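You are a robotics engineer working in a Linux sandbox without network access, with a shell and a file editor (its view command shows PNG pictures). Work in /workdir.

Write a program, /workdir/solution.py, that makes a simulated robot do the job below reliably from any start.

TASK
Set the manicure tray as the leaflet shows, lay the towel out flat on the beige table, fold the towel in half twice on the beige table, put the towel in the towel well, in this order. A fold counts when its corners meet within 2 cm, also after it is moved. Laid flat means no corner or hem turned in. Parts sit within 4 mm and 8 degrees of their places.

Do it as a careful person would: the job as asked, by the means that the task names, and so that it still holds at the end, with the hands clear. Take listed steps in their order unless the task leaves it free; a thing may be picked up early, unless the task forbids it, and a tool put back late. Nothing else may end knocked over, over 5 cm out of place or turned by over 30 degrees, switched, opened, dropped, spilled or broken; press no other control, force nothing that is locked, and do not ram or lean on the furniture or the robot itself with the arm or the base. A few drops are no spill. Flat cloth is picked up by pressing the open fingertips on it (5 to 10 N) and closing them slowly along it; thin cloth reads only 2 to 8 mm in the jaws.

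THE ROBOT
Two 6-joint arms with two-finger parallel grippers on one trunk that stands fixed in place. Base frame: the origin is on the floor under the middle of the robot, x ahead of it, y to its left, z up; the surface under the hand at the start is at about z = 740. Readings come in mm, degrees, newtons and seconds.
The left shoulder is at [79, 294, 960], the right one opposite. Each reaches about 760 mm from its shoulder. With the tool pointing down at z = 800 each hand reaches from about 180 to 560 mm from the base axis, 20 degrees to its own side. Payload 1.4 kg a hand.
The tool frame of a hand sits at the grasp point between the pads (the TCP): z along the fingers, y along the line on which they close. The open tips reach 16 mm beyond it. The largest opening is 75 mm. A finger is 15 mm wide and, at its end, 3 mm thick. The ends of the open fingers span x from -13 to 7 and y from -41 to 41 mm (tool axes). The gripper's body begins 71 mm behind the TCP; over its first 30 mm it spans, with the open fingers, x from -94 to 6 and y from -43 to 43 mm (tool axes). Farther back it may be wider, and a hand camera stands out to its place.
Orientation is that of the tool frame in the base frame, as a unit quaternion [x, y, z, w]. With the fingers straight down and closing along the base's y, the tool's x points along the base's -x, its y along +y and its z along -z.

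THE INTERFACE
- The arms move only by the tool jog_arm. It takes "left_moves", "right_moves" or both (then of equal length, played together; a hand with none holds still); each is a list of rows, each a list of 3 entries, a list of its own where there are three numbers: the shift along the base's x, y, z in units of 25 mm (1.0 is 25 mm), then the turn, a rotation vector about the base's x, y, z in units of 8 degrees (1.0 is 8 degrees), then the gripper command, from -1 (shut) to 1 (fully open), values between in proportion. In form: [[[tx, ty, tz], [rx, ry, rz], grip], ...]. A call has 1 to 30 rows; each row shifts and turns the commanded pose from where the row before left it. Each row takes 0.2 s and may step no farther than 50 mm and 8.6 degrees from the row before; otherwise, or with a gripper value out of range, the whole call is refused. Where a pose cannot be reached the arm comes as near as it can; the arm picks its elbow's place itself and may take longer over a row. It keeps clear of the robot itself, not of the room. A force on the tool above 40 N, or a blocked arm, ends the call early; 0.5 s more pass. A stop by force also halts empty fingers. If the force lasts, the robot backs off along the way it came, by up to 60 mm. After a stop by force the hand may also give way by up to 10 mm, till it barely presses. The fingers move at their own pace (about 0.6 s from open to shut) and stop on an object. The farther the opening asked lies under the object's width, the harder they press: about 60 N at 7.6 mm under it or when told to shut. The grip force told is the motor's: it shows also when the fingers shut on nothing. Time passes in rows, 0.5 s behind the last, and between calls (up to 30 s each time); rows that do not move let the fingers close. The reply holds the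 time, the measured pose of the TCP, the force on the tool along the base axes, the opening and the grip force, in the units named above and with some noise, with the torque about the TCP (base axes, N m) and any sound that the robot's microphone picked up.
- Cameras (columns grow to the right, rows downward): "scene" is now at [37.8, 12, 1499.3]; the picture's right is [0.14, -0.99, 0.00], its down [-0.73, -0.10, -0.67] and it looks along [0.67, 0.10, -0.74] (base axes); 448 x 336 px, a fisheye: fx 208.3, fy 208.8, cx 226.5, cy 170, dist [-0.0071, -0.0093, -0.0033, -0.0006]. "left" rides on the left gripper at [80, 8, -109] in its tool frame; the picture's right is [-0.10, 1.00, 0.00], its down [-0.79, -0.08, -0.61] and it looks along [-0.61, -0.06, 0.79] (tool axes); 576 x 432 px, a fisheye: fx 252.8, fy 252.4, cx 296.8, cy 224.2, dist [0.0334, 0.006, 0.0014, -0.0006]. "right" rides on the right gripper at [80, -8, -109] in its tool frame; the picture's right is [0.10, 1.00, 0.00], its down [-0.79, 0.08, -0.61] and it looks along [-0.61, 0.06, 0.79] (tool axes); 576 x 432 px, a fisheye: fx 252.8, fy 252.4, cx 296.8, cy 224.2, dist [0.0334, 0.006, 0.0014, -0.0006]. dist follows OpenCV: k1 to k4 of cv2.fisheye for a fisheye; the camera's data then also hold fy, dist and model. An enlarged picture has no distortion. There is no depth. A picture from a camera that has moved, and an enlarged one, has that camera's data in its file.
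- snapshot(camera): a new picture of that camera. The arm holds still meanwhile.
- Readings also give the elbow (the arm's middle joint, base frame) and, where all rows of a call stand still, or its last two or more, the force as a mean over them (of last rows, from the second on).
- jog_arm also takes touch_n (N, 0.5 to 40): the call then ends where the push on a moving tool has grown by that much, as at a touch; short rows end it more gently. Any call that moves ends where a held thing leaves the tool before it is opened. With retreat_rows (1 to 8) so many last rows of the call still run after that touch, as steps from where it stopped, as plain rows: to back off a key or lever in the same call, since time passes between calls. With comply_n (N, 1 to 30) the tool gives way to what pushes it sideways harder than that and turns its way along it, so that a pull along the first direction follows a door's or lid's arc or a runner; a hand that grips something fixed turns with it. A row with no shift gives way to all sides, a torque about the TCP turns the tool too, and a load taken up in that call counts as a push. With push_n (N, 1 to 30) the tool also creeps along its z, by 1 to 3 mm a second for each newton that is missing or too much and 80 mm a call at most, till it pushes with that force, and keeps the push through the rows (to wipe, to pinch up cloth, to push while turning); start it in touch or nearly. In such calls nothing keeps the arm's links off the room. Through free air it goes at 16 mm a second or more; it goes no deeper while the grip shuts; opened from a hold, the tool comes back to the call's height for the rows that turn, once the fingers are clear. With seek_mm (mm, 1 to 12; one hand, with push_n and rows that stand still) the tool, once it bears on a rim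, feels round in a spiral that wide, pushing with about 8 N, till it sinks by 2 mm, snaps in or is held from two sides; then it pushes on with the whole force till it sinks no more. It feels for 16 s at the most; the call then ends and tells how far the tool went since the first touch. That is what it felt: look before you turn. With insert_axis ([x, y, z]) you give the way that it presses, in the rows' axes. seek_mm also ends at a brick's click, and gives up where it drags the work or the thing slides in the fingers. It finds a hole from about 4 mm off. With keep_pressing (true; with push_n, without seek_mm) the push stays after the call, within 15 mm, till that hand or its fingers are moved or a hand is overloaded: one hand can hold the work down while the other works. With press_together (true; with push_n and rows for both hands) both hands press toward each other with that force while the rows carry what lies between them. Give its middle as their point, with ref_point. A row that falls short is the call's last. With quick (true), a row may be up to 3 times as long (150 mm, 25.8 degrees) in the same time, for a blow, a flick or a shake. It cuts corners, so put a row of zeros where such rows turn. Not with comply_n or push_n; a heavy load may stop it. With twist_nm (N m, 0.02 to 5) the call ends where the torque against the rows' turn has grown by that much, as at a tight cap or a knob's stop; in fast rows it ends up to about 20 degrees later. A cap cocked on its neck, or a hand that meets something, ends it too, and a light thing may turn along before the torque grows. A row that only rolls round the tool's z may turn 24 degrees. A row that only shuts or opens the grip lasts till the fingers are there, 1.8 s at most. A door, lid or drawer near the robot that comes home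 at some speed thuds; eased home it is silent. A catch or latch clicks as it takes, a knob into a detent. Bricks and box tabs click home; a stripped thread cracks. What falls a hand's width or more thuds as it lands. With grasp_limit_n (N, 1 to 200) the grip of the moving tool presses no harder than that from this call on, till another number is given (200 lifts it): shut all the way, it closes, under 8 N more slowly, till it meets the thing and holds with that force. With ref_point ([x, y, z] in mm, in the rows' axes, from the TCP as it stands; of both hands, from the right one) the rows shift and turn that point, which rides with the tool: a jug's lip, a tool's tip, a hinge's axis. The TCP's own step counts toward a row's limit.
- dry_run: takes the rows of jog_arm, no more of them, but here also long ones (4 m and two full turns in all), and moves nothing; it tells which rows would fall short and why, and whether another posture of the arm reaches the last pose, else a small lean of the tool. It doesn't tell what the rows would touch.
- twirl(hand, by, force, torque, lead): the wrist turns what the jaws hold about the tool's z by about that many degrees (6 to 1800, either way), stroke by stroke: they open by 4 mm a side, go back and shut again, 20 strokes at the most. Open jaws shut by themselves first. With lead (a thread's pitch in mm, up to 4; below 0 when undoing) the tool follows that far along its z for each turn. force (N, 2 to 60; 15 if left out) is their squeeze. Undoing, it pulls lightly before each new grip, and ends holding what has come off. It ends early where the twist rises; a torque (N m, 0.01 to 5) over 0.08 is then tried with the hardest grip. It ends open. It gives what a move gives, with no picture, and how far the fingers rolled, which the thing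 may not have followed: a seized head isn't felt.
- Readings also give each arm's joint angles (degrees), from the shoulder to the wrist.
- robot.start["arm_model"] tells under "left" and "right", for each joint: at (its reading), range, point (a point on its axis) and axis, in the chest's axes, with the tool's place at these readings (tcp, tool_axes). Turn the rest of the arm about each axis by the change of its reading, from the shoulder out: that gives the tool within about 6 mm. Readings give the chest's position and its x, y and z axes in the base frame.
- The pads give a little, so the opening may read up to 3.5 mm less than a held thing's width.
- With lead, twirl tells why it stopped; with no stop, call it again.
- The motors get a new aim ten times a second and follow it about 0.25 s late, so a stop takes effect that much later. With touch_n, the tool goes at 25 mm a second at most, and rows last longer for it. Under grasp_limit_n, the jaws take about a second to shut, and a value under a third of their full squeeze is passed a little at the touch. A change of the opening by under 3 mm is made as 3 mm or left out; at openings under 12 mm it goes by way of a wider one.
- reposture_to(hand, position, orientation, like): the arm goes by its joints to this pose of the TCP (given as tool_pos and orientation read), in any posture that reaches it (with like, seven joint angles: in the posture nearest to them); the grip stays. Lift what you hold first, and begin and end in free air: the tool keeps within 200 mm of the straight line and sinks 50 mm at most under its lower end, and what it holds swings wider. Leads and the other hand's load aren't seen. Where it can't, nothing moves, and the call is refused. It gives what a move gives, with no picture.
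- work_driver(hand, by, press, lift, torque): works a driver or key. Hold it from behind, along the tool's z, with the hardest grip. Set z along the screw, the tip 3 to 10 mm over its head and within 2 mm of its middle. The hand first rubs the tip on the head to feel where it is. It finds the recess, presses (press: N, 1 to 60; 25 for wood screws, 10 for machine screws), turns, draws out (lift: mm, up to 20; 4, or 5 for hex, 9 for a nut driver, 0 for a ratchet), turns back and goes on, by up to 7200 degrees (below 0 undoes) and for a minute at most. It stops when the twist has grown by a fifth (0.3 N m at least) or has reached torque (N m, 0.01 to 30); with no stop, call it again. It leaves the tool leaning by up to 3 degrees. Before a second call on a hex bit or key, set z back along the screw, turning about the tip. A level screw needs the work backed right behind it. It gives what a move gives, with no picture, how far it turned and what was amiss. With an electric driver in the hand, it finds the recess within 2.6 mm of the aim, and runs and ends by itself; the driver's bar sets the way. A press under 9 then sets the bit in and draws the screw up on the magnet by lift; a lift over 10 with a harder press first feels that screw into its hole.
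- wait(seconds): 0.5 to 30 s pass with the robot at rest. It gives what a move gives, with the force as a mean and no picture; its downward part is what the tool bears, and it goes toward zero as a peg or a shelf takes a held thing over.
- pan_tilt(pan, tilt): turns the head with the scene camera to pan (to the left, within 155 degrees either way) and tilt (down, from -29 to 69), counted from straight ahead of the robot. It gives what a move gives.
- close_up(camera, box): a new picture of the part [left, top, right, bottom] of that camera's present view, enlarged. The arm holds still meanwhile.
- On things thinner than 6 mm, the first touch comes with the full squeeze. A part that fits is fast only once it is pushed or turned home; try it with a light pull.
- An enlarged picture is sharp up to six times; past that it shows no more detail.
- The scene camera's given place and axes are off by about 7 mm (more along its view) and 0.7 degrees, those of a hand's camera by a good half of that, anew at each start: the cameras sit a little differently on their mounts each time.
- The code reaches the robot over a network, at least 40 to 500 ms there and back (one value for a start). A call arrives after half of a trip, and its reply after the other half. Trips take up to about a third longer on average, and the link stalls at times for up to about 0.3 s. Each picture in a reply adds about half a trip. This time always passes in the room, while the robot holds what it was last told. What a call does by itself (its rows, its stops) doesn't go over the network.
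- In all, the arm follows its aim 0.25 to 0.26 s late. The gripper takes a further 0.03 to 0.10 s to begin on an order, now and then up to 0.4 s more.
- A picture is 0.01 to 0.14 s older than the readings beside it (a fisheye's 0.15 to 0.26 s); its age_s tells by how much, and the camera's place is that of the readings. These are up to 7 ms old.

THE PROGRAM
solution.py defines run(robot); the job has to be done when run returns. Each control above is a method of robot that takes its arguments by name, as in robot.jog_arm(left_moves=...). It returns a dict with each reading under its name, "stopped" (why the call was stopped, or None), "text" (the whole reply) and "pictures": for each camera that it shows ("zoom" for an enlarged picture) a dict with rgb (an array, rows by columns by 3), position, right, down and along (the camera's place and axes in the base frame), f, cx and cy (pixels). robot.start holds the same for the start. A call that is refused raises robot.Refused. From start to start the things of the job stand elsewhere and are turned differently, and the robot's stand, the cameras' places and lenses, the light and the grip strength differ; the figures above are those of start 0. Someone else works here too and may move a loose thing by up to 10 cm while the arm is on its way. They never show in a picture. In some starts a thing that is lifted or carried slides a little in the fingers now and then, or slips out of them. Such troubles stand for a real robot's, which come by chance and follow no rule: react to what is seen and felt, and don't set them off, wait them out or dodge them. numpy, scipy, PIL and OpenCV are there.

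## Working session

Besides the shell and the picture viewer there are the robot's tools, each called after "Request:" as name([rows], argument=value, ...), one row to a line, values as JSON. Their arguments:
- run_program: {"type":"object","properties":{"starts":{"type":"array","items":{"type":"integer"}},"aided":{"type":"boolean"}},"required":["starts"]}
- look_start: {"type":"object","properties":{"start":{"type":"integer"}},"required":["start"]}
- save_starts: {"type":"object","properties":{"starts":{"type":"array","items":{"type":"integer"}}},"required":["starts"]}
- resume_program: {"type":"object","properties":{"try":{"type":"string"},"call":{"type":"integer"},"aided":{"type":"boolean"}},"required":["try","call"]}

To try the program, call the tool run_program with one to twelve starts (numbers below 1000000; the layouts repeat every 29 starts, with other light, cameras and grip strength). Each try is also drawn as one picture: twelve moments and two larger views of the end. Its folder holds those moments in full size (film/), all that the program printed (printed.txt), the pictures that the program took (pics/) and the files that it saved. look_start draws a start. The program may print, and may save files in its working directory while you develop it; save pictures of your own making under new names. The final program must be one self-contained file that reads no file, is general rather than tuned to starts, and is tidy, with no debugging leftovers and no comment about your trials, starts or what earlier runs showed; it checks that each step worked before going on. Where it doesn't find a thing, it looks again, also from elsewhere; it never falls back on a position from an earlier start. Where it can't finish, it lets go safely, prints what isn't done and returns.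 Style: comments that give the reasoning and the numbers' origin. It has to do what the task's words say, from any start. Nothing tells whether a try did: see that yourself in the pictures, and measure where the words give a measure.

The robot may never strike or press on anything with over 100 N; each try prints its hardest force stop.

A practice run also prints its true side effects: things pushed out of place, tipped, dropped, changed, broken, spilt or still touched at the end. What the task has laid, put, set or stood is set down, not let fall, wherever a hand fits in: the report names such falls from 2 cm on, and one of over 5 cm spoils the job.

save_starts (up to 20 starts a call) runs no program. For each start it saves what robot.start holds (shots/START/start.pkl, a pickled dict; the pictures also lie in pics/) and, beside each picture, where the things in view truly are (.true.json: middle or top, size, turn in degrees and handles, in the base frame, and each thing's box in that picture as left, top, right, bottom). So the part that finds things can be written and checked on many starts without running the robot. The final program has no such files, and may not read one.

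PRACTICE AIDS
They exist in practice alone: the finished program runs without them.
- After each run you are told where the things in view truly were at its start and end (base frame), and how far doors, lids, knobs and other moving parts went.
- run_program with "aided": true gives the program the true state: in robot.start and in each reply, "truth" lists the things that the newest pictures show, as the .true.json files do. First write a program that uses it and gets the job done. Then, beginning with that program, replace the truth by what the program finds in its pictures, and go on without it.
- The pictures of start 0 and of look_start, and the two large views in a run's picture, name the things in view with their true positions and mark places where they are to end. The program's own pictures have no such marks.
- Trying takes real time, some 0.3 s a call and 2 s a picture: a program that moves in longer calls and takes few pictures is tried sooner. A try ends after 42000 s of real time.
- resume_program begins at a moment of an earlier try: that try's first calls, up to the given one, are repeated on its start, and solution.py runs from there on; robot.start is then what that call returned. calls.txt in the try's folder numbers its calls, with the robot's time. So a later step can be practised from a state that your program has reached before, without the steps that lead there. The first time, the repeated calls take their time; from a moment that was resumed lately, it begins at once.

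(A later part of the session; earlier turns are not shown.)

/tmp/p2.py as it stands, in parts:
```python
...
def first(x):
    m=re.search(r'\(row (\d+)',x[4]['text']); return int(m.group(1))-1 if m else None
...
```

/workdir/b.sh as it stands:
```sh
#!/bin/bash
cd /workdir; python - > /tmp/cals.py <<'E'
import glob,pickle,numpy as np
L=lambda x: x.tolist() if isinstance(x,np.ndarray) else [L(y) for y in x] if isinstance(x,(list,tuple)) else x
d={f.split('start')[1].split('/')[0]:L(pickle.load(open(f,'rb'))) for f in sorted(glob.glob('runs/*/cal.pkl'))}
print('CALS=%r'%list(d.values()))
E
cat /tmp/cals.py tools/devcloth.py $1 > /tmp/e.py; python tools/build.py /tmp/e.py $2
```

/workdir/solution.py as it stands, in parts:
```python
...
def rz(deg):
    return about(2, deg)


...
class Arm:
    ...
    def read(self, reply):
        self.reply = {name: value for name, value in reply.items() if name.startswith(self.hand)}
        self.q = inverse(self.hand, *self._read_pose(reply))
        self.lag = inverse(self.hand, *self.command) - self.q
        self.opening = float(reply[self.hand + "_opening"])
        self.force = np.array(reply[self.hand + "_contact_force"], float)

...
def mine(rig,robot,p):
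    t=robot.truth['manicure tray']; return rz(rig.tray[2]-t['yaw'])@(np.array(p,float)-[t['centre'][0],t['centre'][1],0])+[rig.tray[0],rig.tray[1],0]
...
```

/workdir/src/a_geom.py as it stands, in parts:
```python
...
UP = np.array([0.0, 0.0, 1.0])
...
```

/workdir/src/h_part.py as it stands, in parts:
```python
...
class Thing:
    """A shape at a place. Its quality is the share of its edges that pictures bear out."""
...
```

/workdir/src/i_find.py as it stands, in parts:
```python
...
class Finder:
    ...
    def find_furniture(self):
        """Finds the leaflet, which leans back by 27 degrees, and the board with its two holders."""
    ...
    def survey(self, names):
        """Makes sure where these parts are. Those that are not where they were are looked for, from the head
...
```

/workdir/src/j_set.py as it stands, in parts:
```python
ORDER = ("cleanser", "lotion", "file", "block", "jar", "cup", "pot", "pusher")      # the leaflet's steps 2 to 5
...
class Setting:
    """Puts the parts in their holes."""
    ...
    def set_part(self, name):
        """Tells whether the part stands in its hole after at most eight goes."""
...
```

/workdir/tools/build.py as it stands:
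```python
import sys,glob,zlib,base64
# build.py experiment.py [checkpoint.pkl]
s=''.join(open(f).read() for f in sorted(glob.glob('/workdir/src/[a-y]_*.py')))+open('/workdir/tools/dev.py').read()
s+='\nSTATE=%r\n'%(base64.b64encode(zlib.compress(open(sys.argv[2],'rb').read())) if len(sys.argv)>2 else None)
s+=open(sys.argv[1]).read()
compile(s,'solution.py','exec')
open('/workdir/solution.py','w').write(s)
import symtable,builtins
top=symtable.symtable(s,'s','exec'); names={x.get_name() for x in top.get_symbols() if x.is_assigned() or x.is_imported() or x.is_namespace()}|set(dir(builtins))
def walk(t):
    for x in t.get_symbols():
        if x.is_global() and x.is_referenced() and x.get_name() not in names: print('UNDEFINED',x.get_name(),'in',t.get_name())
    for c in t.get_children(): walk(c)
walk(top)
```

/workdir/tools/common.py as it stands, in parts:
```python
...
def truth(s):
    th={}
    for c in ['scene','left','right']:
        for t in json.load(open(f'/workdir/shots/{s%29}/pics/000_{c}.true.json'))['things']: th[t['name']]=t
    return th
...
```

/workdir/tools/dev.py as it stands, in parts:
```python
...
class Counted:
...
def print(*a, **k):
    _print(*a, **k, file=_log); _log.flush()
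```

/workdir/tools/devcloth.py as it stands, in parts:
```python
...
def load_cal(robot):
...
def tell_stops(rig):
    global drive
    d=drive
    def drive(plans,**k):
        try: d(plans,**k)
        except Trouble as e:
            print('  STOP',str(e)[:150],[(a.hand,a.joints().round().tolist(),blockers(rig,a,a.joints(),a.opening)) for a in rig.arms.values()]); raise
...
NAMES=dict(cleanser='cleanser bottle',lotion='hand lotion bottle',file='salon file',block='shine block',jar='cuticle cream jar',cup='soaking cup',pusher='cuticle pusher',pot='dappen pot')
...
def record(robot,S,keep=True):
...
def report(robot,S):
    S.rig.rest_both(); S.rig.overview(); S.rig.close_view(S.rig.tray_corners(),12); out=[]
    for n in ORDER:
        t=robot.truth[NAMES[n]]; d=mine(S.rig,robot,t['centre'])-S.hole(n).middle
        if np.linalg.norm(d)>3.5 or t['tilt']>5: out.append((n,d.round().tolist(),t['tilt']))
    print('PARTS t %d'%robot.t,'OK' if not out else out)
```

```bash
cd /workdir && cat src/g_rig.py
```

```text
def tray_pose(place):
    """Axes and origin of the tray from its x, y and turn."""
    return rz(place[2]), np.array([place[0], place[1], TABLE_Z])


def fit_tray(view, place, filled=(), search=0.0, near=False):
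    R, p = tray_pose(place)
    fit = TrayFit(view, view.R.T @ R, view.R.T @ (p - view.p), filled)
    return (fit.search(search) if search else fit).refine(doubt=2.0 if near else 30.0)


def tray_place(fit):
    """The x, y and turn of the tray that a fit stands for."""
    R, p = fit.view.R @ fit.R, fit.view.p + fit.view.R @ fit.t
    return np.array([p[0], p[1], math.degrees(math.atan2(R[1, 0], R[0, 0]))])


def commonest(pixels):
    """Log colour of the commonest hue among these pixels: that of the bare table."""
    colours = log_colour(pixels)
    chroma = colours[:, :2] - colours[:, 1:]
    near = spatial.distance.cdist(chroma[::10], chroma) < 0.05
    return np.median(colours[near[near.sum(1).argmax()]], 0)


class Plan:
    """A picture redrawn from straight above, true for things at height z."""

    def __init__(self, view, low, high, z, mm=1.0):
        self.low, self.mm = np.array(low, float), mm
        x, y = np.meshgrid(np.arange(low[0], high[0], mm), np.arange(low[1], high[1], mm))
        self.xy = np.dstack([x, y])
        px = view.project(np.dstack([x, y, np.full_like(x, z)]))
        self.seen = view.inside(px)
        self.rgb = cv2.remap(view.rgb, px.astype(np.float32), None, cv2.INTER_LINEAR)

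    def to_mm(self, px):
        return self.low + np.asarray(px, float) * self.mm

    def to_px(self, xy):
        return (np.asarray(xy, float)[..., :2] - self.low) / self.mm


class Rig:
    """Both arms and the head camera, brought to one frame by pictures of the tray."""

    def __init__(self, robot):
        self.robot = robot
        self.arms = {hand: Arm(robot, hand) for hand in SIDE}
        self.arms["left"].other, self.arms["right"].other = self.arms["right"], self.arms["left"]
        self.head_fix = np.zeros(3), np.eye(3)
        self.tray = None
        self.wide = None
        self.room = Room(self.arms)
        self.front = self.side = None

    def rest_joints(self, hand):
        """Raised and drawn back, where the arm hides nothing from the head camera."""
        return np.array([0.0, -45.0, 5.0, -35.0, 0.0, 0.0])

    def _head_view(self, pic):
        view = View(pic)
        view.p, view.R = view.p + view.R @ self.head_fix[0], view.R @ self.head_fix[1]
        return view

    def overview(self):
        self.wide = self._head_view(self.robot.snapshot(camera="scene")["pictures"]["scene"])
        return self.wide

    def close_view(self, points, border=4):
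        box = box_around(self.wide, points, border, 74)
        return self._head_view(self.robot.close_up(camera="scene", box=box)["pictures"]["zoom"])

    def table_colour(self):
        plan = Plan(self.wide, (270, -600), (600, 400), TABLE_Z, 6.0)
        return commonest(plan.rgb[plan.seen])

    def tray_corners(self, place=None):
        R, p = tray_pose(self.tray if place is None else place)
        return np.array([[a * TRAY_HALF[0], b * TRAY_HALF[1], TRAY_TOP]
                         for a, b in ((-1, -1), (1, -1), (1, 1), (-1, 1))]) @ R.T + p

    def find_tray(self, filled=()):
        """Finds the tray anywhere on the table from the head; returns its fit."""
        self.overview()
        plan = Plan(self.wide, (150, -500), (800, 450), TABLE_Z + TRAY_TOP, 4.0)
        c = log_colour(plan.rgb) - self.table_colour()
        # Wood is 0.33 warmer than the table; everything else here is cooler or far redder.
        wood = (np.abs(warmth(c) - 0.42) < 0.25) & (np.abs(c[..., 0] - c[..., 1] - 0.15) < 0.2)
        wood = wood.astype(np.float32)
        grid = np.dstack(np.meshgrid(np.arange(-55, 56), np.arange(-55, 56))) * plan.mm
        best = -1e9
        for turn in range(0, 180, 3):
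            beyond = (np.abs(grid @ rz(turn)[:2, :2]) - TRAY_HALF).max(2)
            score = cv2.filter2D(wood, -1, (beyond < 0) - 1.0 * ((beyond > 4) & (beyond < 24)))
            if score.max() > best:
                best = score.max()
                place = np.r_[plan.to_mm(np.unravel_index(score.argmax(), score.shape)[::-1]), turn]
        view = self.close_view(self.tray_corners(place))
        fits = [fit_tray(view, place + [0, 0, flip + d], filled).refine((14, 9, 6, 4, 3, 2, 2))
                for flip in (0, 180) for d in (-3, 0, 3)]
        fit = max(fits, key=lambda f: f.count)
        if fit.share < 0.55 or fit.count < 180:
            raise Trouble("the tray is not in view")
        return fit

    def find_table(self):
        """Finds the table's front and left edges, and with them the wall and the window sill.

        The wall stands 15 mm behind the left edge; the sill juts out by 50 mm."""
        view = self.close_view(np.array([[150.0, 100.0, TABLE_Z], [150.0, 620.0, TABLE_Z], [750.0, 620.0, TABLE_Z]]))
        plan = Plan(view, (120, 120), (700, 660), TABLE_Z, 2.0)
        c = cv2.GaussianBlur(log_colour(plan.rgb), (0, 0), 0.8)
        x, y = plan.xy[0, :, 0], plan.xy[:, 0, 1]
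        # The grey wall is about 0.25 cooler than the table.
        cooler = np.median(warmth(c[:-8, x > 300]) - warmth(c[8:, x > 300]), 1) * (y[4:-4] > 340)
        if cooler.max() < 0.08:
            raise Trouble("the table's edge is not in view")
        self.side = float(y[4:-4][cooler > 0.9 * cooler.max()].mean()) - 4
        # In front, the table's rim is the last step from dark to light; beyond it only shadows vary.
        light = c[y < self.side - 20].mean(2)
        lighter = np.percentile(light[:, 6:] - light[:, :-6], 35, axis=0) * (x[3:-3] < 340)
        peaks = (lighter == ndimage.maximum_filter1d(lighter, 7)) & (lighter > min(0.15, 0.9 * lighter.max()))
        self.front = float(x[3:-3][peaks].max())
        self.room.solids["wall"] = upright_box([-600, self.side + 12, 0], [1500, self.side + 500, 2500])
        self.room.solids["sill"] = upright_box([-600, self.side - 38, 985], [self.front + 200, self.side + 500, 1035])

    def set_tray(self, place):
        self.tray = place
        R, p = tray_pose(place)
        self.room.solids["tray"] = Solid(p, R, np.r_[TRAY_HALF, TRAY_TOP])

    def survey_poses(self, hand):
        """Varied poses, well above everything, from which the hand camera sees the tray."""
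        rng, side, found = np.random.default_rng(0), SIDE[hand], []
        for _ in range(900):
            p = np.array([rng.uniform(230, 480), self.tray[1] + side * rng.uniform(-40, 260), rng.uniform(915, 960)])
            heading = math.degrees(math.atan2(p[1] - 300 * side, p[0] - 60))
            R = tool_R(heading, rng.uniform(-15, 30), rng.uniform(-20, 20)) @ rz(rng.uniform(-90, 90))
            mount_p, mount_R = self.arms[hand].mount
            eye = p + R @ mount_p
            seen = (self.tray_corners() - eye) @ R @ mount_R
            # In the camera's axes the gripper hides what lies below the picture's middle.
            across, down = np.degrees(np.arctan2(seen[:, :2], seen[:, 2:])).T
            if (joint_margin(inverse(hand, p, R)) > 6 and eye[2] > 960 and max(eye[1], p[1], (p - R @ TCP_FROM_WRIST)[1]) < 300 and np.abs(across).max() < 62
                    and down.min() > -52 and down.mean() < -8):
                found.append(inverse(hand, p, R))
        found = [q for q, gap in zip(found, self.room.gaps(self.arms[hand], found, 75.0) if found else ()) if gap > 35]
        if len(found) < 12:
            raise Trouble("the tray cannot be seen from the %s hand" % hand)
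        found, chosen = np.array(found), [0]
        scaled = found / found.std(0)
        while len(chosen) < 12:
            chosen.append(int(np.linalg.norm(scaled[:, None] - scaled[chosen], axis=2).min(1).argmax()))
        tour, left = [self.arms[hand].joints()], [found[i] for i in chosen]
        while left:
            tour.append(left.pop(int(np.argmin([np.linalg.norm(q - tour[-1]) for q in left]))))
        return tour[1:]

    def _solve(self, samples):
        """Least squares for the tray's place and both arms' corrections."""
        hands, n = list(SIDE), len(CORRECTION_START)

        def misfit(x):
            tray_R, tray_p = tray_pose(x[:3])
            out = [(x[:3] - self.tray) / [15.0, 15.0, 1.5]]
            fixes = {hand: x[3 + i * n:3 + (i + 1) * n] for i, hand in enumerate(hands)}
            feet = {hand: footing(hand, fixes[hand]) for hand in hands}
            out += [(fix - CORRECTION_START) / CORRECTION_SPREAD for fix in fixes.values()]
            for hand, q, lean, fit_R, fit_t in samples:
                p, R = forward(hand, corrected_joints(q, lean, fixes[hand]))
                foot_R, foot_t = feet[hand]
                p, R = foot_R @ p + foot_t, foot_R @ R
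                mount_p, mount_R = self.arms[hand].camera_in_tool(fixes[hand])
                seen_R = tray_R @ fit_R.T @ mount_R.T
                seen_p = tray_p - tray_R @ fit_R.T @ fit_t - seen_R @ mount_p
                # One picture tells the tool's pose to about 0.6 mm and 0.12 degrees.
                turn = seen_R @ R.T
                out += [(p - seen_p) / 0.6, np.degrees((turn - turn.T)[[2, 0, 1], [1, 2, 0]] / 2) / 0.12]
            return np.concatenate(out)

        start = np.concatenate([self.tray] + [self.arms[hand].fix for hand in hands])
        result = optimize.least_squares(misfit, start, loss="soft_l1", f_scale=2.0, max_nfev=25, x_scale="jac")
        self.tray = result.x[:3]
        for i, hand in enumerate(hands):
            self.arms[hand].set_fix(result.x[3 + i * n:3 + (i + 1) * n])
        return 0.6 * np.linalg.norm(result.fun[3 + 2 * n:].reshape(-1, 6)[:, :3], axis=1)

    def _fix_head(self, fit):
        """Shifts and turns the head camera on its mount so that it sees the tray where it is."""
        view = fit.view
        R, p = tray_pose(self.tray)
        given_R, given_t = view.R.T @ R, view.R.T @ (p - view.p)
        turn = rotvec(fit.R @ given_R.T)
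        seen = np.r_[fit.t - rot(turn) @ given_t, turn]
        # The mount is off by about 7 mm and 0.7 degrees; edges err together, hence the 0.1.
        prior = np.diag([1 / 7.0 ** 2] * 3 + [1 / 0.012 ** 2] * 3)
        d = np.linalg.solve(0.1 * fit.info + prior, 0.1 * fit.info @ seen)
        shift, turn = -rot(d[3:]).T @ d[:3], rot(d[3:]).T
        self.head_fix = self.head_fix[0] + self.head_fix[1] @ shift, self.head_fix[1] @ turn

    def go_rest(self, hand):
        arm = self.arms[hand]
        if np.abs(arm.joints() - self.rest_joints(hand)).max() > 5:
            self.room.travel(arm, self.rest_joints(hand), step=45.0)
        # In free air friction explains 7 mm and 3.5 degrees; more means that the record of the command is off.
        if (np.array(pose_gap(arm.command, forward(hand, arm.q))) > (9.0, 4.5)).any():
            print("DBG resync", hand, pose_gap(arm.command, forward(hand, arm.q)))
            arm.resume(arm.reply)

    def rest_both(self):
        """The right arm goes first, as it may pen the left one in at the wall; else the other way round."""
        try:
            self.go_rest("right")
        except Trouble:
            self.go_rest("left")
            self.go_rest("right")
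        self.go_rest("left")

    def calibrate(self):
        self.robot.pan_tilt(pan=0, tilt=60)
        self.rest_both()
        for _ in range(3):
            before = self.tray = tray_place(self.find_tray())
            samples = []
            for hand, arm in self.arms.items():
                for q in self.survey_poses(hand):
                    try:
                        self.room.travel(arm, q)
                    except Trouble:
                        continue
                    arm.jaws(75, rows=2)
                    fit = fit_tray(arm.look(), before, search=7.0)
                    if fit.share > 0.65 and fit.count > 170:
                        samples.append((hand, arm.q, arm.lean, fit.R, fit.t))
                self.go_rest(hand)
            fit = self.find_tray()
            moved = np.abs(wrap(tray_place(fit) - before)) > [3.0, 3.0, 0.7]
            enough = all(sum(s[0] == hand for s in samples) >= 6 for hand in SIDE)
            if enough and not moved.any():
                misses = self._solve(samples)
                self.samples = samples
                self._fix_head(fit)
                print("DBG calib", len(samples), np.round(misses, 1), self.tray, before)
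                self.overview()
                self.set_tray(self.tray)
                self.find_table()
                return
        raise Trouble("the cameras could not be set against the tray")
```

```bash
cd /workdir && cat tools/dev.py tools/devcloth.py; cat lg.sh; cat tools/mock.py; cat tools/common.py
```

```text
# ---- development only
import pickle, base64, sys
np.set_printoptions(precision=1, suppress=True, linewidth=170)
class Counted:
    def __init__(s, robot, n=0):
        s._r = robot; s.n = n; s.start = robot.start; s.Refused = robot.Refused; s.truth = {}; s.t=0
        s._note(robot.start)
    def _note(s, r):
        for t in (r.get('truth') or []): s.truth[t['name']] = t
        s.t = r.get('time_s', s.t)
    def __getattr__(s, name):
        if name.startswith('_'): raise AttributeError(name)
        def f(**kw):
            s.n += 1
            r = getattr(s._r, name)(**kw); s._note(r); s.last = r
            return r
        return f
class _P(pickle.Pickler):
    def persistent_id(s, o): return 'robot' if isinstance(o, Counted) else None
    def reducer_override(s, o):
        if type(o).__module__ not in ('builtins', 'numpy') and not isinstance(o, type) and type(o).__name__ in globals() and hasattr(o, '__dict__'):
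            return (str, ('',)) if False else NotImplemented
        return NotImplemented
def flat(o, memo):
    if isinstance(o, Counted): return ('@robot',)
    if id(o) in memo: return ('@ref', id(o))
    if type(o).__name__ in globals() and hasattr(o, '__dict__'):
        memo[id(o)] = o
        return ('@obj', type(o).__name__, id(o), {k: flat(v, memo) for k, v in o.__dict__.items() if not callable(v)})
    if isinstance(o, dict): return ('@dict', [(flat(k, memo), flat(v, memo)) for k, v in o.items()])
    if isinstance(o, list): return [flat(v, memo) for v in o]
    if isinstance(o, tuple): return ('@tup', [flat(v, memo) for v in o])
    return o
def unflat(o, robot, memo):
    if isinstance(o, tuple):
        if o[0] == '@robot': return robot
        if o[0] == '@ref': return memo[o[1]]
        if o[0] == '@dict': return dict([(unflat(k, robot, memo), unflat(v, robot, memo)) for k, v in o[1]])
        if o[0] == '@tup': return tuple(unflat(v, robot, memo) for v in o[1])
        x = object.__new__(globals()[o[1]]); memo[o[2]] = x
        for k, v in o[3].items(): x.__dict__[k] = unflat(v, robot, memo)
        return x
    if isinstance(o, dict): return {k: unflat(v, robot, memo) for k, v in o.items()}
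    if isinstance(o, list): return [unflat(v, robot, memo) for v in o]
    return o
def checkpoint(robot, name, obj):
    pickle.dump((robot.n, flat(obj, {})), open('ck_%s.pkl' % name, 'wb'))
def restore(robot):
    import zlib
    n, o = pickle.loads(zlib.decompress(base64.b64decode(STATE)))
    robot.n = n
    o = unflat(o, robot, {}); rig = getattr(o, 'rig', o); a, b = rig.arms.values(); a.other, b.other = b, a
    for x in (a, b):
        if not hasattr(x, 'reply'): x.read(robot.wait(seconds=0.5))
    return o
_log = open('log.txt', 'w')
_print = print
def print(*a, **k):
    _print(*a, **k, file=_log); _log.flush()
def show(robot,rig,tag,zoom=True):
    rig.overview(); t=robot.truth['towel']; c=np.array(t['own_corners'])
    if zoom:
        m=np.array(t['centre'],float); rig.close_view(m+np.array([[-200,-200,0],[200,200,0],[-200,200,0],[200,-200,0]]))
    print(tag,'call',robot.n,'t',robot.t,c.astype(int).tolist(),'open',t['lies_open'],'top',t['top_z'],'sides',np.linalg.norm(c-np.roll(c,-1,0),axis=1).astype(int))
    return np.array([mine(rig,robot,p) for p in c])
def mine(rig,robot,p):
    t=robot.truth['manicure tray']; return rz(rig.tray[2]-t['yaw'])@(np.array(p,float)-[t['centre'][0],t['centre'][1],0])+[rig.tray[0],rig.tray[1],0]
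def P(*a): return np.array(a,float)
def pinch(a,xy,R,opening=38,force=5,z=757):
    g=np.r_[xy[:2],z+40]; g0=opening/37.5-1
    a.through([(g+[0,0,50],R),(g,R)],grip=g0); a.settle(g,R,mm=2,tries=2)
    a.through([(np.r_[g[:2],z],R)],step=8,still=1)
    base=a.q+a.lag; d=a.pressing([0,0,-force])
    a._send([base+d*.5,base+d,base+d]+[base+d]*10,[g0]*3+list(np.linspace(g0,-1,8))+[-1,-1]); print('pinch',a.pose()[0],a.force,a.opening)
def load_cal(robot):
    rig=Rig(robot)
    for l,r,fix,head,tray in CALS:
        if np.linalg.norm(np.r_[l,r]-np.r_[robot.start['left_tool_pos'],robot.start['right_tool_pos']])<3:
            for a,f in zip(rig.arms.values(),fix): a.set_fix(np.array(f))
            rig.head_fix=tuple(np.array(h) for h in head); robot.pan_tilt(pan=0,tilt=60)
            rig.rest_both()
            rig.overview(); rig.set_tray(np.array(tray)); rig.find_table(); return rig
    rig.calibrate(); checkpoint(robot,'cal',rig)
    pickle.dump((robot.start['left_tool_pos'],robot.start['right_tool_pos'],[a.fix for a in rig.arms.values()],rig.head_fix,rig.tray),open('cal.pkl','wb'))
    return rig
_n=[0]
def seen(robot,T,tag,o=None):
    o=o or T.look(); t=robot.truth['towel']; c=np.array([mine(T.rig,robot,p) for p in t['own_corners']])
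    print(tag,'call',robot.n,'t',int(robot.t),c.astype(int).tolist(),'open',t['lies_open'],'top',t['top_z'],'sides',np.linalg.norm(c-np.roll(c,-1,0),axis=1).astype(int),'area',int(o.area/100),'rect',o.rectangle()[2].round())
    D=spatial.distance.pdist(c[:,:2])
    if 'fold' in tag or 'well' in tag: n=o.rectangle()[1]; print('   GAPS',D.round(),((c-c[c[:,2].argmin()])[:,:2]@np.c_[n,left_of(n)]).round().astype(int).tolist(),c[:,2].astype(int))
    im=T.plan.rgb.copy(); px=lambda p: tuple(T.plan.to_px(p).round().astype(int).tolist())
    for t in o.tips(): cv2.line(im,px(t.xy-4*t.inward),px(t.xy-16*t.inward),(0,255,0) if t.crisp else (255,255,0),2)
    for k,p in enumerate(c): cv2.circle(im,px(p),3+3*k,(255,0,0),1)
    im=np.ascontiguousarray(im.transpose(1,0,2)[::-1,::-1]); im=cv2.resize(im,None,fx=.7,fy=.7,interpolation=cv2.INTER_AREA); cv2.putText(im,tag,(3,14),0,.5,(255,255,255),1)
    _n[0]+=1; cv2.imwrite('t%02d.png'%_n[0],im[...,::-1]); pickle.dump((T.plan.rgb,T.plan.low,o.points,c),open('t%02d.pkl'%_n[0],'wb'))
    return o,c
def corners(robot,rig): return np.array([mine(rig,robot,p) for p in robot.truth['towel']['own_corners']])
def rescue(T,e):
    print(' TROUBLE',e)
    for a in (T.left,T.right):
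        p,R=a.pose()
        if p[2]<1150:
            a.jaws(40)
            try: a.through([(p+40*UP,R)])
            except Trouble: pass
def true_solids(rig,robot):
    for n,t in robot.truth.items():
        if n in ('manicure tray','towel','beige table','towel well') or 'centre' not in t: continue
        c=mine(rig,robot,t['centre']); s=np.array(t['size'])/2
        if t.get('tilt',0)>5: s[:]=s.max()
        rig.room.solids[n]=Solid(c,rz(t['yaw']),s)
    R,p=tray_pose(rig.tray)
    for n,h in dict(lotion=99,cleanser=84,block=85,file=110,cup=42,jar=44,pot=36,pusher=112).items():
        x,y,r,_=HOLES[n]; rig.room.solids['set '+n]=Solid(p+R@[x,y,6+h/2],R,[r+2,r+2,h/2],True)
def film(rig,tag):
    v=rig.overview(); im=cv2.resize(v.rgb[90:336,60:300],None,fx=1.5,fy=1.5,interpolation=cv2.INTER_CUBIC); cv2.putText(im,tag,(3,14),0,.5,(255,255,255),1)
    _n[0]+=1; cv2.imwrite('t%02d.png'%_n[0],im[...,::-1])
def fences(a,b): m=at((a[:2]+b[:2])/2,0); return (m,unit(at(a[:2]-b[:2],0))),(m,unit(at(b[:2]-a[:2],0)))
def handpic(a,tag,size=60):
    v=a.look(); p,R=a.pose(); z=a.look_closely(v,p+R[:,2]*14+np.array([[size,0,0],[-size,0,0],[0,size,0],[0,-size,0]]),0)
    im=cv2.resize(z.rgb,(380,380),interpolation=cv2.INTER_AREA); cv2.putText(im,tag,(3,14),0,.5,(255,255,255),1)
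    _n[0]+=1; cv2.imwrite('t%02d.png'%_n[0],im[...,::-1])

def spy(robot,T,pics=True):
    look=T.look; H=T.hands; pinch=H.pinch; k=[0]
    def look2(*a):
        o=look(*a); seen(robot,T,str(getattr(T,'last',None)),o); k[0]+=1; checkpoint(robot,'%d'%robot.n,T.rig); return o
    def pinch2(a,p,*args):
        w=pinch(a,p,*args); print(' pinch',a.hand,p.xy,'L',p.layers,'op',p.opening,'cost %.0f yaw %.0f tilt %.0f'%(p.cost,direction(p.R[:,1])-90,math.degrees(math.acos(min(1,-p.R[2,2])))),'->',w)
        if pics and p.layers: handpic(a,'%s L%d %.1f'%(a.hand,p.layers,w))
        return w
    T.look=look2; H.pinch=pinch2
def blockers(rig,arm,q,op=50,lim=45):
    C,r=arm_shapes(arm,[q],op); c=C[0,0]; out={n:(round((s.distance(c)-r).min()),int((s.distance(c)-r).argmin())) for n,s in list(rig.room.solids.items())+[('body%d'%k,b) for k,b in enumerate(rig.room.body)] if (s.distance(c)-r).min()<lim}
    g=gaps_between((C,r),rig.room.other_arm(arm))[0]
    if g<lim: out['arm']=round(g)
    return out
def tell_stops(rig):
    global drive
    d=drive
    def drive(plans,**k):
        try: d(plans,**k)
        except Trouble as e:
            print('  STOP',str(e)[:150],[(a.hand,a.joints().round().tolist(),blockers(rig,a,a.joints(),a.opening)) for a in rig.arms.values()]); raise
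def watch(robot,T):
    H=T.hands; let_go=H.let_go; carry=H.carry; last={}
    def carry2(ways,*a,**k):
        carry(ways,*a,**k)
        inward=a[1] if len(a)>1 else None
        for arm,w in ways.items():
            R=arm.pose()[1]; W=H.held[arm].turned(inward[arm]) if inward else R
            last[arm]='%s miss %s slant %.0f yaw %.0f'%(arm.hand[0],(H.holding(arm)-w[-1]).round().astype(int).tolist(),math.degrees(math.acos(min(1,R[2]@W[2]))),wrap(direction(R[:,1])-direction(W[:,1])))
    def let2(ways,*a,**k):
        if getattr(T,'last','') in ('first_fold','second_fold','put_in_well','lay_toward'):
            T.rig.overview(); print('  let',[last.get(x) for x in ways],[H.holding(x)[:2].round().astype(int).tolist() for x in ways],corners(robot,T.rig).round().astype(int).tolist())
        let_go(ways,*a,**k)
    H.carry=carry2; H.let_go=let2
def capped(T,N):
    look=T.look; n=[0]
    def f(*a):
        o=look(*a); n[0]+=1
        if n[0]>=N and not a: raise SystemError('cap')
        return o
    T.look=f
def slide(T,xy,vec,force,top=7,opening=40):
    a=T.left; R=tool_R(wrap(direction(vec),180),0); p=at(xy,TABLE_Z+TIP+top)
    T.rig.room.travel(a,a.inverse(p+45*UP,R),opening); a.through([(p+12*UP,R)],step=12); a.settle(p+12*UP,R,mm=1.5,tries=2)
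    way=a.commands(a.solve(line([a.pose(),(p,R)],4.0))); push=a.pressing([0,0,-force])
    drive({a:(way+[way[-1]+push*k for k in (.5,1,1)],[a.grip]*(len(way)+3))}); p0=a.pose()[0]; f0=a.force; aim=np.zeros(2); log=[]
    for _ in range(4):
        miss=vec-(a.pose()[0]-p0)[:2]
        if np.linalg.norm(miss)<1.5: break
        way=a.commands(a.solve(line([(p+at(aim,0),R),(p+at(aim+miss,0),R)],3.0)),a.inverse(p+at(aim,0),R)); aim=aim+miss
        drive({a:([q+push for q in way+way[-1:]*2],[a.grip]*(len(way)+2))}); log.append((a.pose()[0]-p0).round(1).tolist())
    here=a.pose()[0]; a.through([(here+10*UP,R),(here+45*UP,R)],step=5)
    print(' slide',xy,vec,force,'z %.1f'%(p0[2]-TABLE_Z-TIP),f0,log)
NAMES=dict(cleanser='cleanser bottle',lotion='hand lotion bottle',file='salon file',block='shine block',jar='cuticle cream jar',cup='soaking cup',pusher='cuticle pusher',pot='dappen pot')
def pack(s): return dict(view=s.view.__dict__,table=s.table,doubt=s.doubt,fingers=s.fingers and (s.fingers[0].__dict__,s.fingers[1].astype(np.uint8)))
def pose_of(t): return t and (t.p,t.R,t.quality)
def record(robot,S,keep=True):
    F=S.finder; rig=S.rig; n=[0]; cur={}
    def dump(tag,**d):
        n[0]+=1
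        if keep: pickle.dump(dict(d,solids={k:v.__dict__ for k,v in rig.room.solids.items()},tray=rig.tray,front=rig.front,side=rig.side,truth=dict(robot.truth)),open('r%03d_%s.pkl'%(n[0],tag),'wb'))
    def wrap_(o,name,f):
        g=getattr(o,name); setattr(o,name,lambda *a,**k: f(g,*a,**k))
    def vs(name,p):
        t=robot.truth[NAMES[name]]; return '%s tilt %.0f/%d q %.2f'%((p.middle-mine(rig,robot,t['centre'])).round().astype(int).tolist(),p.tilt,t['tilt'],p.quality) if p else None
    def search(g,name,sights,low,high):
        p=g(name,sights,low,high)
        if cur.get('sights') is not sights: cur['sights']=sights; dump('survey',sights=[pack(s) for s in sights],low=low,high=high)
        print(' found',name,vs(name,p)); return p
    wrap_(F,'search',search)
    def closer(g,*a): cur['close']=g(*a); return cur['close']
    wrap_(F,'closer',closer)
    def look_again(g,arm,name):
        before=F.parts[name]; tag='set' if S.is_set(name) else 'pick'
        try: return g(arm,name)
        finally:
            p=F.parts[name]; dump(tag+'_'+name,sight=pack(cur['close']),guess=pose_of(before),found=pose_of(p),tool=arm.pose())
            print('  '+tag,'look',p and '%s tilt %.0f q %.2f'%(p.middle-before.middle,p.tilt,p.quality))
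    wrap_(S,'look_again',look_again)
    def choose(g,name):
        t=time.process_time(); m=g(name); cur['name']=name; cur['log']=[]; z=m.part.R.T@m.pose[1]
        print(name,'t %d call %d'%(robot.t,robot.n),m.arm.hand,'cost %.0f lean %.0f width %.0f room %.0f'%(m.cost,math.degrees(math.atan2(-z[2,0],-z[2,2])),m.width,m.room),'STOP' if np.linalg.norm(m.goal.p-S.hole(name).p)>1 else '','cpu %.1f'%(time.process_time()-t)); return m
    wrap_(S,'choose',choose)
    def see_held(g,arm):
        before=S.held; s=g(arm); h=S.held; dump('held_'+cur['name'],sight=pack(cur['close']),guess=pose_of(before),found=pose_of(h),tool=arm.pose(),opening=arm.opening,filled=S.filled())
        print('  held op %.1f'%arm.opening,'foot',h.p-before.p,'turn',np.degrees(rotvec(h.R@before.R.T)),'y %.1f'%h.middle[1],'SAME' if h is before else ''); return s
    wrap_(S,'see_held',see_held)
    def see_tray(g,sight,name):
        fit=fit_tray(sight.view,rig.tray,S.filled()+[name],near=True); R,p=sight.view.R@fit.R,sight.view.p+sight.view.R@fit.t
        print('  tray n %d share %.2f'%(fit.count,fit.share),S.hole(name,(R,p)).p-S.hole(name).p,np.degrees(rotvec(R@tray_pose(rig.tray)[0].T))); return g(sight,name)
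    wrap_(S,'see_tray',see_tray)
    def lower(g,arm,p,R):
        ok=g(arm,p,R); print('  lower',ok,arm.pose()[0]-p,arm.force); return ok
    wrap_(S,'lower',lower)
def report(robot,S):
    S.rig.rest_both(); S.rig.overview(); S.rig.close_view(S.rig.tray_corners(),12); out=[]
    for n in ORDER:
        t=robot.truth[NAMES[n]]; d=mine(S.rig,robot,t['centre'])-S.hole(n).middle
        if np.linalg.norm(d)>3.5 or t['tilt']>5: out.append((n,d.round().tolist(),t['tilt']))
    print('PARTS t %d'%robot.t,'OK' if not out else out)
#!/bin/bash
# lg.sh [grep -v pattern] [starts]: short logs of the latest batch
cd /workdir; n=$(ls runs | tail -1 | cut -c1-3); date; X=${1:-'^ pinch'}; shift; for d in $(if [ $# = 0 ]; then ls -d runs/${n}_*; else for s in $@; do echo runs/${n}_start$s; done; fi); do echo "== $d"; grep -v '^DBG' $d/log.txt | sed -E 's/ \[\[.*\]\] open/ open/; s/ sides \[[^]]*\]//; s/, /,/g; s/ call [0-9]+//' | grep -Ev "$X" | cut -c1-${W:-200}; grep -A30 Traceback $d/printed.txt | tail -4; done
# kinematic stand-in for smoke tests: python tools/mock.py START
import sys,os,pickle,runpy,numpy as np
exec(open('/workdir/tools/common.py').read())
class Mock:
    class Refused(Exception): pass
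    def __init__(s,n):
        s.start=pickle.load(open(f'/workdir/shots/{n}/start.pkl','rb')); s.start['truth']=list(truth(n).values()); s.t=0
        s.pose={h:(np.array(s.start[h+'_tool_pos']),Rotation.from_quat(s.start[h+'_orientation']).as_matrix()) for h in SIDE}; s.op={h:75. for h in SIDE}
    def rep(s):
        r=dict(s.start); r['time_s']=s.t
        for h in SIDE: r[h+'_tool_pos']=s.pose[h][0].tolist(); r[h+'_orientation']=Rotation.from_matrix(s.pose[h][1]).as_quat().tolist(); r[h+'_opening']=max(5.5,s.op[h])
        return r
    def jog_arm(s,**k):
        for h in SIDE:
            rows=k.get(h+'_moves') or []; assert len(rows)<=30
            for t,w,g in rows:
                assert np.linalg.norm(t)<=2 and np.linalg.norm(w)*8<=8.6 and -1<=g<=1
                p,R=s.pose[h]; s.pose[h]=(p+25*np.array(t),rot(np.radians(8*np.array(w)))@R); s.op[h]=(g+1)*37.5
        s.t+=.5+.2*max(len(k.get(h+'_moves') or []) for h in SIDE); return s.rep()
    def snapshot(s,camera): return dict(pictures={camera:s.start['pictures'][camera]})
    def close_up(s,camera,box):
        pic=s.start['pictures'][camera]; v=View(pic); m=[(box[0]+box[2])/2,(box[1]+box[3])/2]; z=v.rays(np.array(m)); x=unit(np.cross(v.R[:,1],z)); y=np.cross(z,x)
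        f=224/math.tan((box[2]-box[0])/2/v.f[0]); u,w=np.meshgrid(np.arange(448)-223.5,np.arange(448)-223.5)
        rgb=cv2.remap(v.rgb,v.project(v.p+u[...,None]*x+w[...,None]*y+f*z).astype(np.float32),None,cv2.INTER_CUBIC)
        return dict(pictures={'zoom':dict(rgb=rgb,position=v.p,right=x,down=y,along=z,f=f,cx=223.5,cy=223.5)})
    def __getattr__(s,n): return lambda **k: s.rep()
os.makedirs('/tmp/mock',exist_ok=True); os.chdir('/tmp/mock')
try: runpy.run_path('/workdir/solution.py')['run'](Mock(int(sys.argv[1])))
finally: print(open('log.txt').read()[-int(os.environ.get('N',2500)):])
import sys,pickle,json,glob,os
for f in sorted(glob.glob('/workdir/src/[a-y]_*.py')): exec(compile(open(f).read(),f,'exec'))
np.set_printoptions(precision=2,suppress=True,linewidth=170)
from PIL import Image
def loadpic(png):
    d=json.load(open(png[:-4]+'.json')); d['rgb']=np.array(Image.open(png).convert('RGB')); return d
def save(name,img): Image.fromarray(np.ascontiguousarray(img).astype(np.uint8)).save('/workdir/v/'+name+'.png')
def truth(s):
    th={}
    for c in ['scene','left','right']:
        for t in json.load(open(f'/workdir/shots/{s%29}/pics/000_{c}.true.json'))['things']: th[t['name']]=t
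    return th
def montage(ims,nc):
    h=max(i.shape[0] for i in ims); w=max(i.shape[1] for i in ims)
    W=np.zeros((h*((len(ims)+nc-1)//nc),w*nc,3),np.uint8)
    for k,i in enumerate(ims): W[h*(k//nc):h*(k//nc)+i.shape[0],w*(k%nc):w*(k%nc)+i.shape[1]]=i if i.ndim==3 else i[...,None]
    return W
def asview(d):
    if 'position' in d: return View(d)
    v=object.__new__(View); v.__dict__.update(d); return v
def overlay(im,view,thing,col=(0,255,0)):
    for x,y in view.project(thing.edges(view.p)[0]): cv2.circle(im,(int(x*16),int(y*16)),10,col,-1,cv2.LINE_AA,4)
    return im
def crop(im,view,thing,size=380,border=14):
    b=box_around(view,thing.corners(),border,30); return cv2.resize(im[max(b[1],0):b[3],max(b[0],0):b[2]],(size,size),interpolation=cv2.INTER_CUBIC)
NAMES=dict(cleanser='cleanser bottle',lotion='hand lotion bottle',file='salon file',block='shine block',jar='cuticle cream jar',cup='soaking cup',pusher='cuticle pusher',pot='dappen pot')
```

```bash
cd /workdir && sed -i 's/^ORDER = .*/ORDER = ("lotion", "cleanser", "block", "file", "cup", "jar", "pot", "pusher")      # the leaflet'"'"'s steps 2 to 5, two parts each/' src/j_set.py && cat > exp23.py <<'E'
def run(robot):
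    robot=Counted(robot); rig=load_cal(robot); tell_stops(rig); S=Setting(rig); record(robot,S)
    t=time.process_time(); L=S.finder.find_furniture(); print('leaflet',L.p,'q %.2f'%L.quality,'board',S.finder.board.p,'q %.2f'%S.finder.board.quality,'cpu %.1f'%(time.process_time()-t))
    for n in ORDER:
        if robot.t>650: break
        if not S.set_part(n): print('GAVE UP',n)
    report(robot,S)
E
sed -i 's/for _ in range(8):\n            move = None/XX/' src/j_set.py; ./b.sh exp23.py; time N=4000 timeout 500 python tools/mock.py 0 2>&1 | tail -60; cat v/all.txt | head -40
```

```text
 found block [-77, 637, 0] tilt 5/0 q 0.25
 found file [44, -11, -64] tilt 90/3 q 0.19
 found jar [9, -1, 2] tilt 30/17 q 0.21
 found pusher [11, 463, -12] tilt 19/0 q 0.18
Tray: the block is nowhere to be seen
 found lotion [24, 2, -9] tilt 74/76 q 0.21
 found cleanser [17, -1, 0] tilt 1/0 q 0.18
 found block [32, -11, -23] tilt 82/0 q 0.27
 found file [102, -81, -67] tilt 90/3 q 0.14
 found jar [533, 91, -4] tilt 111/17 q 0.14
 found pusher [17, -9, 0] tilt 12/0 q 0.16
 found lotion [-9, 670, 23] tilt 13/76 q 0.08
 found cleanser [19, -5, 0] tilt 1/0 q 0.19
 found block [-77, 637, 0] tilt 5/0 q 0.25
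 found file [44, -11, -64] tilt 90/3 q 0.19
 found jar [9, -1, 2] tilt 30/17 q 0.21
 found pusher [11, 463, -12] tilt 19/0 q 0.18
Tray: the block is nowhere to be seen
 found lotion [24, 2, -9] tilt 74/76 q 0.21
 found cleanser [17, -1, 0] tilt 1/0 q 0.18
 found block [32, -11, -22] tilt 82/0 q 0.27
 found file [102, -81, -67] tilt 90/3 q 0.14
 found jar [533, 91, -4] tilt 111/17 q 0.14
 found pusher [17, -9, 0] tilt 12/0 q 0.16
 found lotion [-9, 670, 23] tilt 13/76 q 0.08
 found cleanser [19, -5, 0] tilt 1/0 q 0.19
 found block [-77, 637, 0] tilt 5/0 q 0.25
 found file [44, -11, -64] tilt 90/3 q 0.19
 found jar [9, -1, 2] tilt 30/17 q 0.21
 found pusher [11, 463, -12] tilt 19/0 q 0.19
Tray: the block is nowhere to be seen
 found lotion [24, 2, -9] tilt 74/76 q 0.21
 found cleanser [17, -1, 0] tilt 1/0 q 0.18
 found block [32, -11, -23] tilt 82/0 q 0.27
 found file [102, -81, -67] tilt 90/3 q 0.14
 found jar [533, 91, -4] tilt 111/17 q 0.14
 found pusher [17, -9, 0] tilt 12/0 q 0.16
 found lotion [-9, 670, 23] tilt 13/76 q 0.08
 found cleanser [19, -5, 0] tilt 1/0 q 0.19
 found block [-77, 637, 0] tilt 5/0 q 0.25
 found file [44, -11, -64] tilt 90/3 q 0.19
 found jar [9, -1, 2] tilt 30/17 q 0.21
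 found pusher [11, 463, -12] tilt 19/0 q 0.18
Tray: the block is nowhere to be seen
 found lotion [24, 2, -9] tilt 74/76 q 0.21
 found cleanser [17, -1, 0] tilt 1/0 q 0.18
 found block [32, -11, -22] tilt 82/0 q 0.27
 found file [102, -81, -67] tilt 90/3 q 0.14
 found jar [533, 91, -4] tilt 111/17 q 0.14
 found pusher [17, -9, 0] tilt 12/0 q 0.16
 found lotion [-9, 670, 23] tilt 13/76 q 0.08
 found cleanser [19, -5, 0] tilt 1/0 q 0.19
 found block [-77, 637, 0] tilt 5/0 q 0.25
 found file [44, -11, -64] tilt 90/3 q 0.19
 found jar [9, -1, 2] tilt 30/17 q 0.21
 found pusher [11, 463, -12] tilt 19/0 q 0.18
Tray: the block is nowhere to be seen
GAVE UP block
PARTS t 779 [('lotion', [49.0, -427.0, -28.0], 76), ('cleanser', [-130.0, -537.0, -6.0], 0), ('block', [-14.0, -362.0, -6.0], 0), ('file', [-30.0, -142.0, 4.0], 3), ('cup', [-188.0, -519.0, -6.0], 0), ('jar', [-247.0, -246.0, -2.0], 17), ('pot', [-25.0, -377.0, -6.0], 0), ('pusher', [-117.0, -215.0, 4.0], 0)]

--- 0
   beige table {top: [627, -390, 740], size: [1830, 825], yaw: -90}
   cleanser bottle {centre: [430, -504, 782], size: [30, 30, 84], yaw: 74, tilt: 0, foot_top_z: [740, 824]}
   cuticle cream jar {centre: [244, -225, 766], size: [42, 42, 44], yaw: -176, tilt: 17, foot_top_z: [739, 794]}
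   cuticle pusher {centre: [375, -295, 806], size: [12, 12, 112], yaw: -90, tilt: 0, foot_top_z: [750, 862]}
   dappen pot {centre: [470, -406, 758], size: [31, 29, 36], yaw: 161, tilt: 0, foot_top_z: [740, 776]}
   hand lotion bottle {centre: [605, -326, 768], size: [36, 36, 99], yaw: -117, tilt: 76, foot_top_z: [733, 804]}
   manicure board {centre: [410, -255, 754], size: [140, 300, 28], yaw: -90, tilt: 0, foot_top_z: [740, 768]}
   manicure tray {centre: [425, 16, 752], size: [230, 310, 24], yaw: -89, tilt: 0, foot_top_z: [740, 764]}
   salon file {centre: [522, -215, 805], size: [16, 4, 110], yaw: -90, tilt: 3, foot_top_z: [750, 860]}
   shine block {centre: [542, -382, 782], size: [25, 25, 85], yaw: 152, tilt: 0, foot_top_z: [740, 825]}
   soaking cup {centre: [308, -430, 761], size: [49, 47, 42], yaw: -95, tilt: 0, foot_top_z: [740, 782]}
   towel {centre: [410, 228, 764], top_z: 810, own_corners: [[500, 294, 744], [417, 238, 743], [254, 177, 750], [454, 303, 762]], lies_open: 0.28}
   towel well {top: [363, 15, 746], size: [218, 174], yaw: -89}
--- 1
   beige table {top: [627, -440, 740], size: [1830, 825], yaw: -90}
   cleanser bottle {centre: [348, -471, 782], size: [30, 30, 84], yaw: -127, tilt: 0, foot_top_z: [740, 824]}
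   cuticle cream jar {centre: [515, -491, 762], size: [42, 42, 44], yaw: 22, tilt: 0, foot_top_z: [740, 784]}
   cuticle pusher {centre: [379, -332, 806], size: [12, 12, 112], yaw: -88, tilt: 0, foot_top_z: [750, 862]}
   dappen pot {centre: [458, -296, 766], size: [31, 29, 36], yaw: -3, tilt: 0, foot_top_z: [748, 784]}
   hand lotion bottle {centre: [468, -427, 758], size: [36, 36, 99], yaw: 4, tilt: 90, foot_top_z: [737, 778]}
   manicure board {centre: [413, -290, 754], size: [140, 300, 28], yaw: -88, tilt: 0, foot_top_z: [740, 768]}
   manicure tray {centre: [385, -49, 752], size: [230, 310, 24], yaw: -91, tilt: 0, foot_top_z: [740, 764]}
   salon file {centre: [524, -246, 805], size: [16, 4, 110], yaw: -88, tilt: 2, foot_top_z: [750, 860]}
   shine block {centre: [304, -408, 782], size: [25, 25, 85], yaw: -79, tilt: 0, foot_top_z: [740, 825]}
   soaking cup {centre: [529, -316, 769], size: [49, 47, 42], yaw: 127, tilt: 0, foot_top_z: [748, 790]}
   towel {centre: [475, 195, 764], top_z: 808, own_corners: [[572, 256, 744], [485, 208, 743], [319, 156, 749], [517, 267, 763]], lies_open: 0.25}
   towel well {top: [324, -47, 746], size: [218, 174], yaw: -91}
--- 2
   beige table {top: [577, -490, 740], size: [1830, 825], yaw: -90}
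   cleanser bottle {centre: [382, -529, 782], size: [30, 30, 84], yaw: 90, tilt: 0, foot_top_z: [740, 824]}
   cuticle cream jar {centre: [536, -460, 762], size: [42, 42, 44], yaw: -140, tilt: 0, foot_top_z: [740, 784]}
   cuticle pusher {centre: [319, -385, 806], size: [12, 12, 112], yaw: -89, tilt: 0, foot_top_z: [750, 862]}
   dappen pot {centre: [444, -489, 758], size: [31, 29, 36], yaw: -60, tilt: 0, foot_top_z: [740, 776]}
   hand lotion bottle {centre: [490, -350, 797], size: [36, 36, 99], yaw: 58, tilt: 0, foot_top_z: [748, 847]}
   manicure board {centre: [354, -344, 754], size: [140, 300, 28], yaw: -89, tilt: 0, foot_top_z: [740, 768]}
   manicure tray {centre: [395, -58, 752], size: [230, 310, 24], yaw: -5, tilt: 0, foot_top_z: [740, 764]}
   salon file {centre: [466, -303, 805], size: [16, 4, 110], yaw: -89, tilt: 2, foot_top_z: [750, 860]}
   shine block {centre: [285, -410, 790], size: [25, 25, 85], yaw: -176, tilt: 0, foot_top_z: [748, 833]}
   soaking cup {centre: [197, -516, 761], size: [49, 47, 42], yaw: 81, tilt: 0, foot_top_z: [740, 782]}
real	8m11.240s
user	8m5.063s
sys	0m4.532s
```

```bash
cd /workdir && cat > exp23.py <<'E'
def run(robot):
    robot=Counted(robot); rig=load_cal(robot); tell_stops(rig); S=Setting(rig); record(robot,S); F=S.finder; t0=robot.t
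    t=time.process_time(); L=F.find_furniture(); print('leaflet',L.p,'q %.2f'%L.quality,'board',F.board.p,'q %.2f'%F.board.quality,'cpu %.1f'%(time.process_time()-t))
    search=F.search; survey=F.survey; first=[True]
    def search2(name,*a):
        p=search(name,*a); t=robot.truth[NAMES[name]]; c=mine(rig,robot,t['centre'])
        if t['tilt']<5 and (not p or p.quality<=SEEN or np.linalg.norm(p.middle-c)>12 or p.tilt>12):
            print('  USING TRUTH'); p=Thing(SHAPES[name],c-UP*SHAPES[name].height/2,rz(t['yaw']),0.5)
        return p
    F.search=search2
    cur=[None]; goes=[0]
    def survey2(names):
        goes[0]+=1
        if goes[0]>2 or robot.t-t0>520: raise SystemError('skip')
        if first[0]: first[0]=False; t=time.process_time(); r=survey(names); print('survey t %d cpu %.1f'%(robot.t,time.process_time()-t)); return r
        if not F.parts.get(cur[0]): return survey([cur[0]]) if cur[0] in names else []
        return []
    F.survey=survey2
    for n in ORDER:
        cur[0]=n; goes[0]=0
        try:
            if not S.set_part(n): print('GAVE UP',n)
        except SystemError: print('SKIPPED',n)
    report(robot,S)
E
./b.sh exp23.py; python -c "
import ast;ast.parse(open('solution.py').read())"; python -m pyflakes solution.py 2>/dev/null | head; grep -n "import" tools/build.py; cat tools/build.py
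```

```text
1:import sys,glob,zlib,base64
8:import symtable,builtins
9:top=symtable.symtable(s,'s','exec'); names={x.get_name() for x in top.get_symbols() if x.is_assigned() or x.is_imported() or x.is_namespace()}|set(dir(builtins))
import sys,glob,zlib,base64
# build.py experiment.py [checkpoint.pkl]
s=''.join(open(f).read() for f in sorted(glob.glob('/workdir/src/[a-y]_*.py')))+open('/workdir/tools/dev.py').read()
s+='\nSTATE=%r\n'%(base64.b64encode(zlib.compress(open(sys.argv[2],'rb').read())) if len(sys.argv)>2 else None)
s+=open(sys.argv[1]).read()
compile(s,'solution.py','exec')
open('/workdir/solution.py','w').write(s)
import symtable,builtins
top=symtable.symtable(s,'s','exec'); names={x.get_name() for x in top.get_symbols() if x.is_assigned() or x.is_imported() or x.is_namespace()}|set(dir(builtins))
def walk(t):
    for x in t.get_symbols():
        if x.is_global() and x.is_referenced() and x.get_name() not in names: print('UNDEFINED',x.get_name(),'in',t.get_name())
    for c in t.get_children(): walk(c)
walk(top)
```

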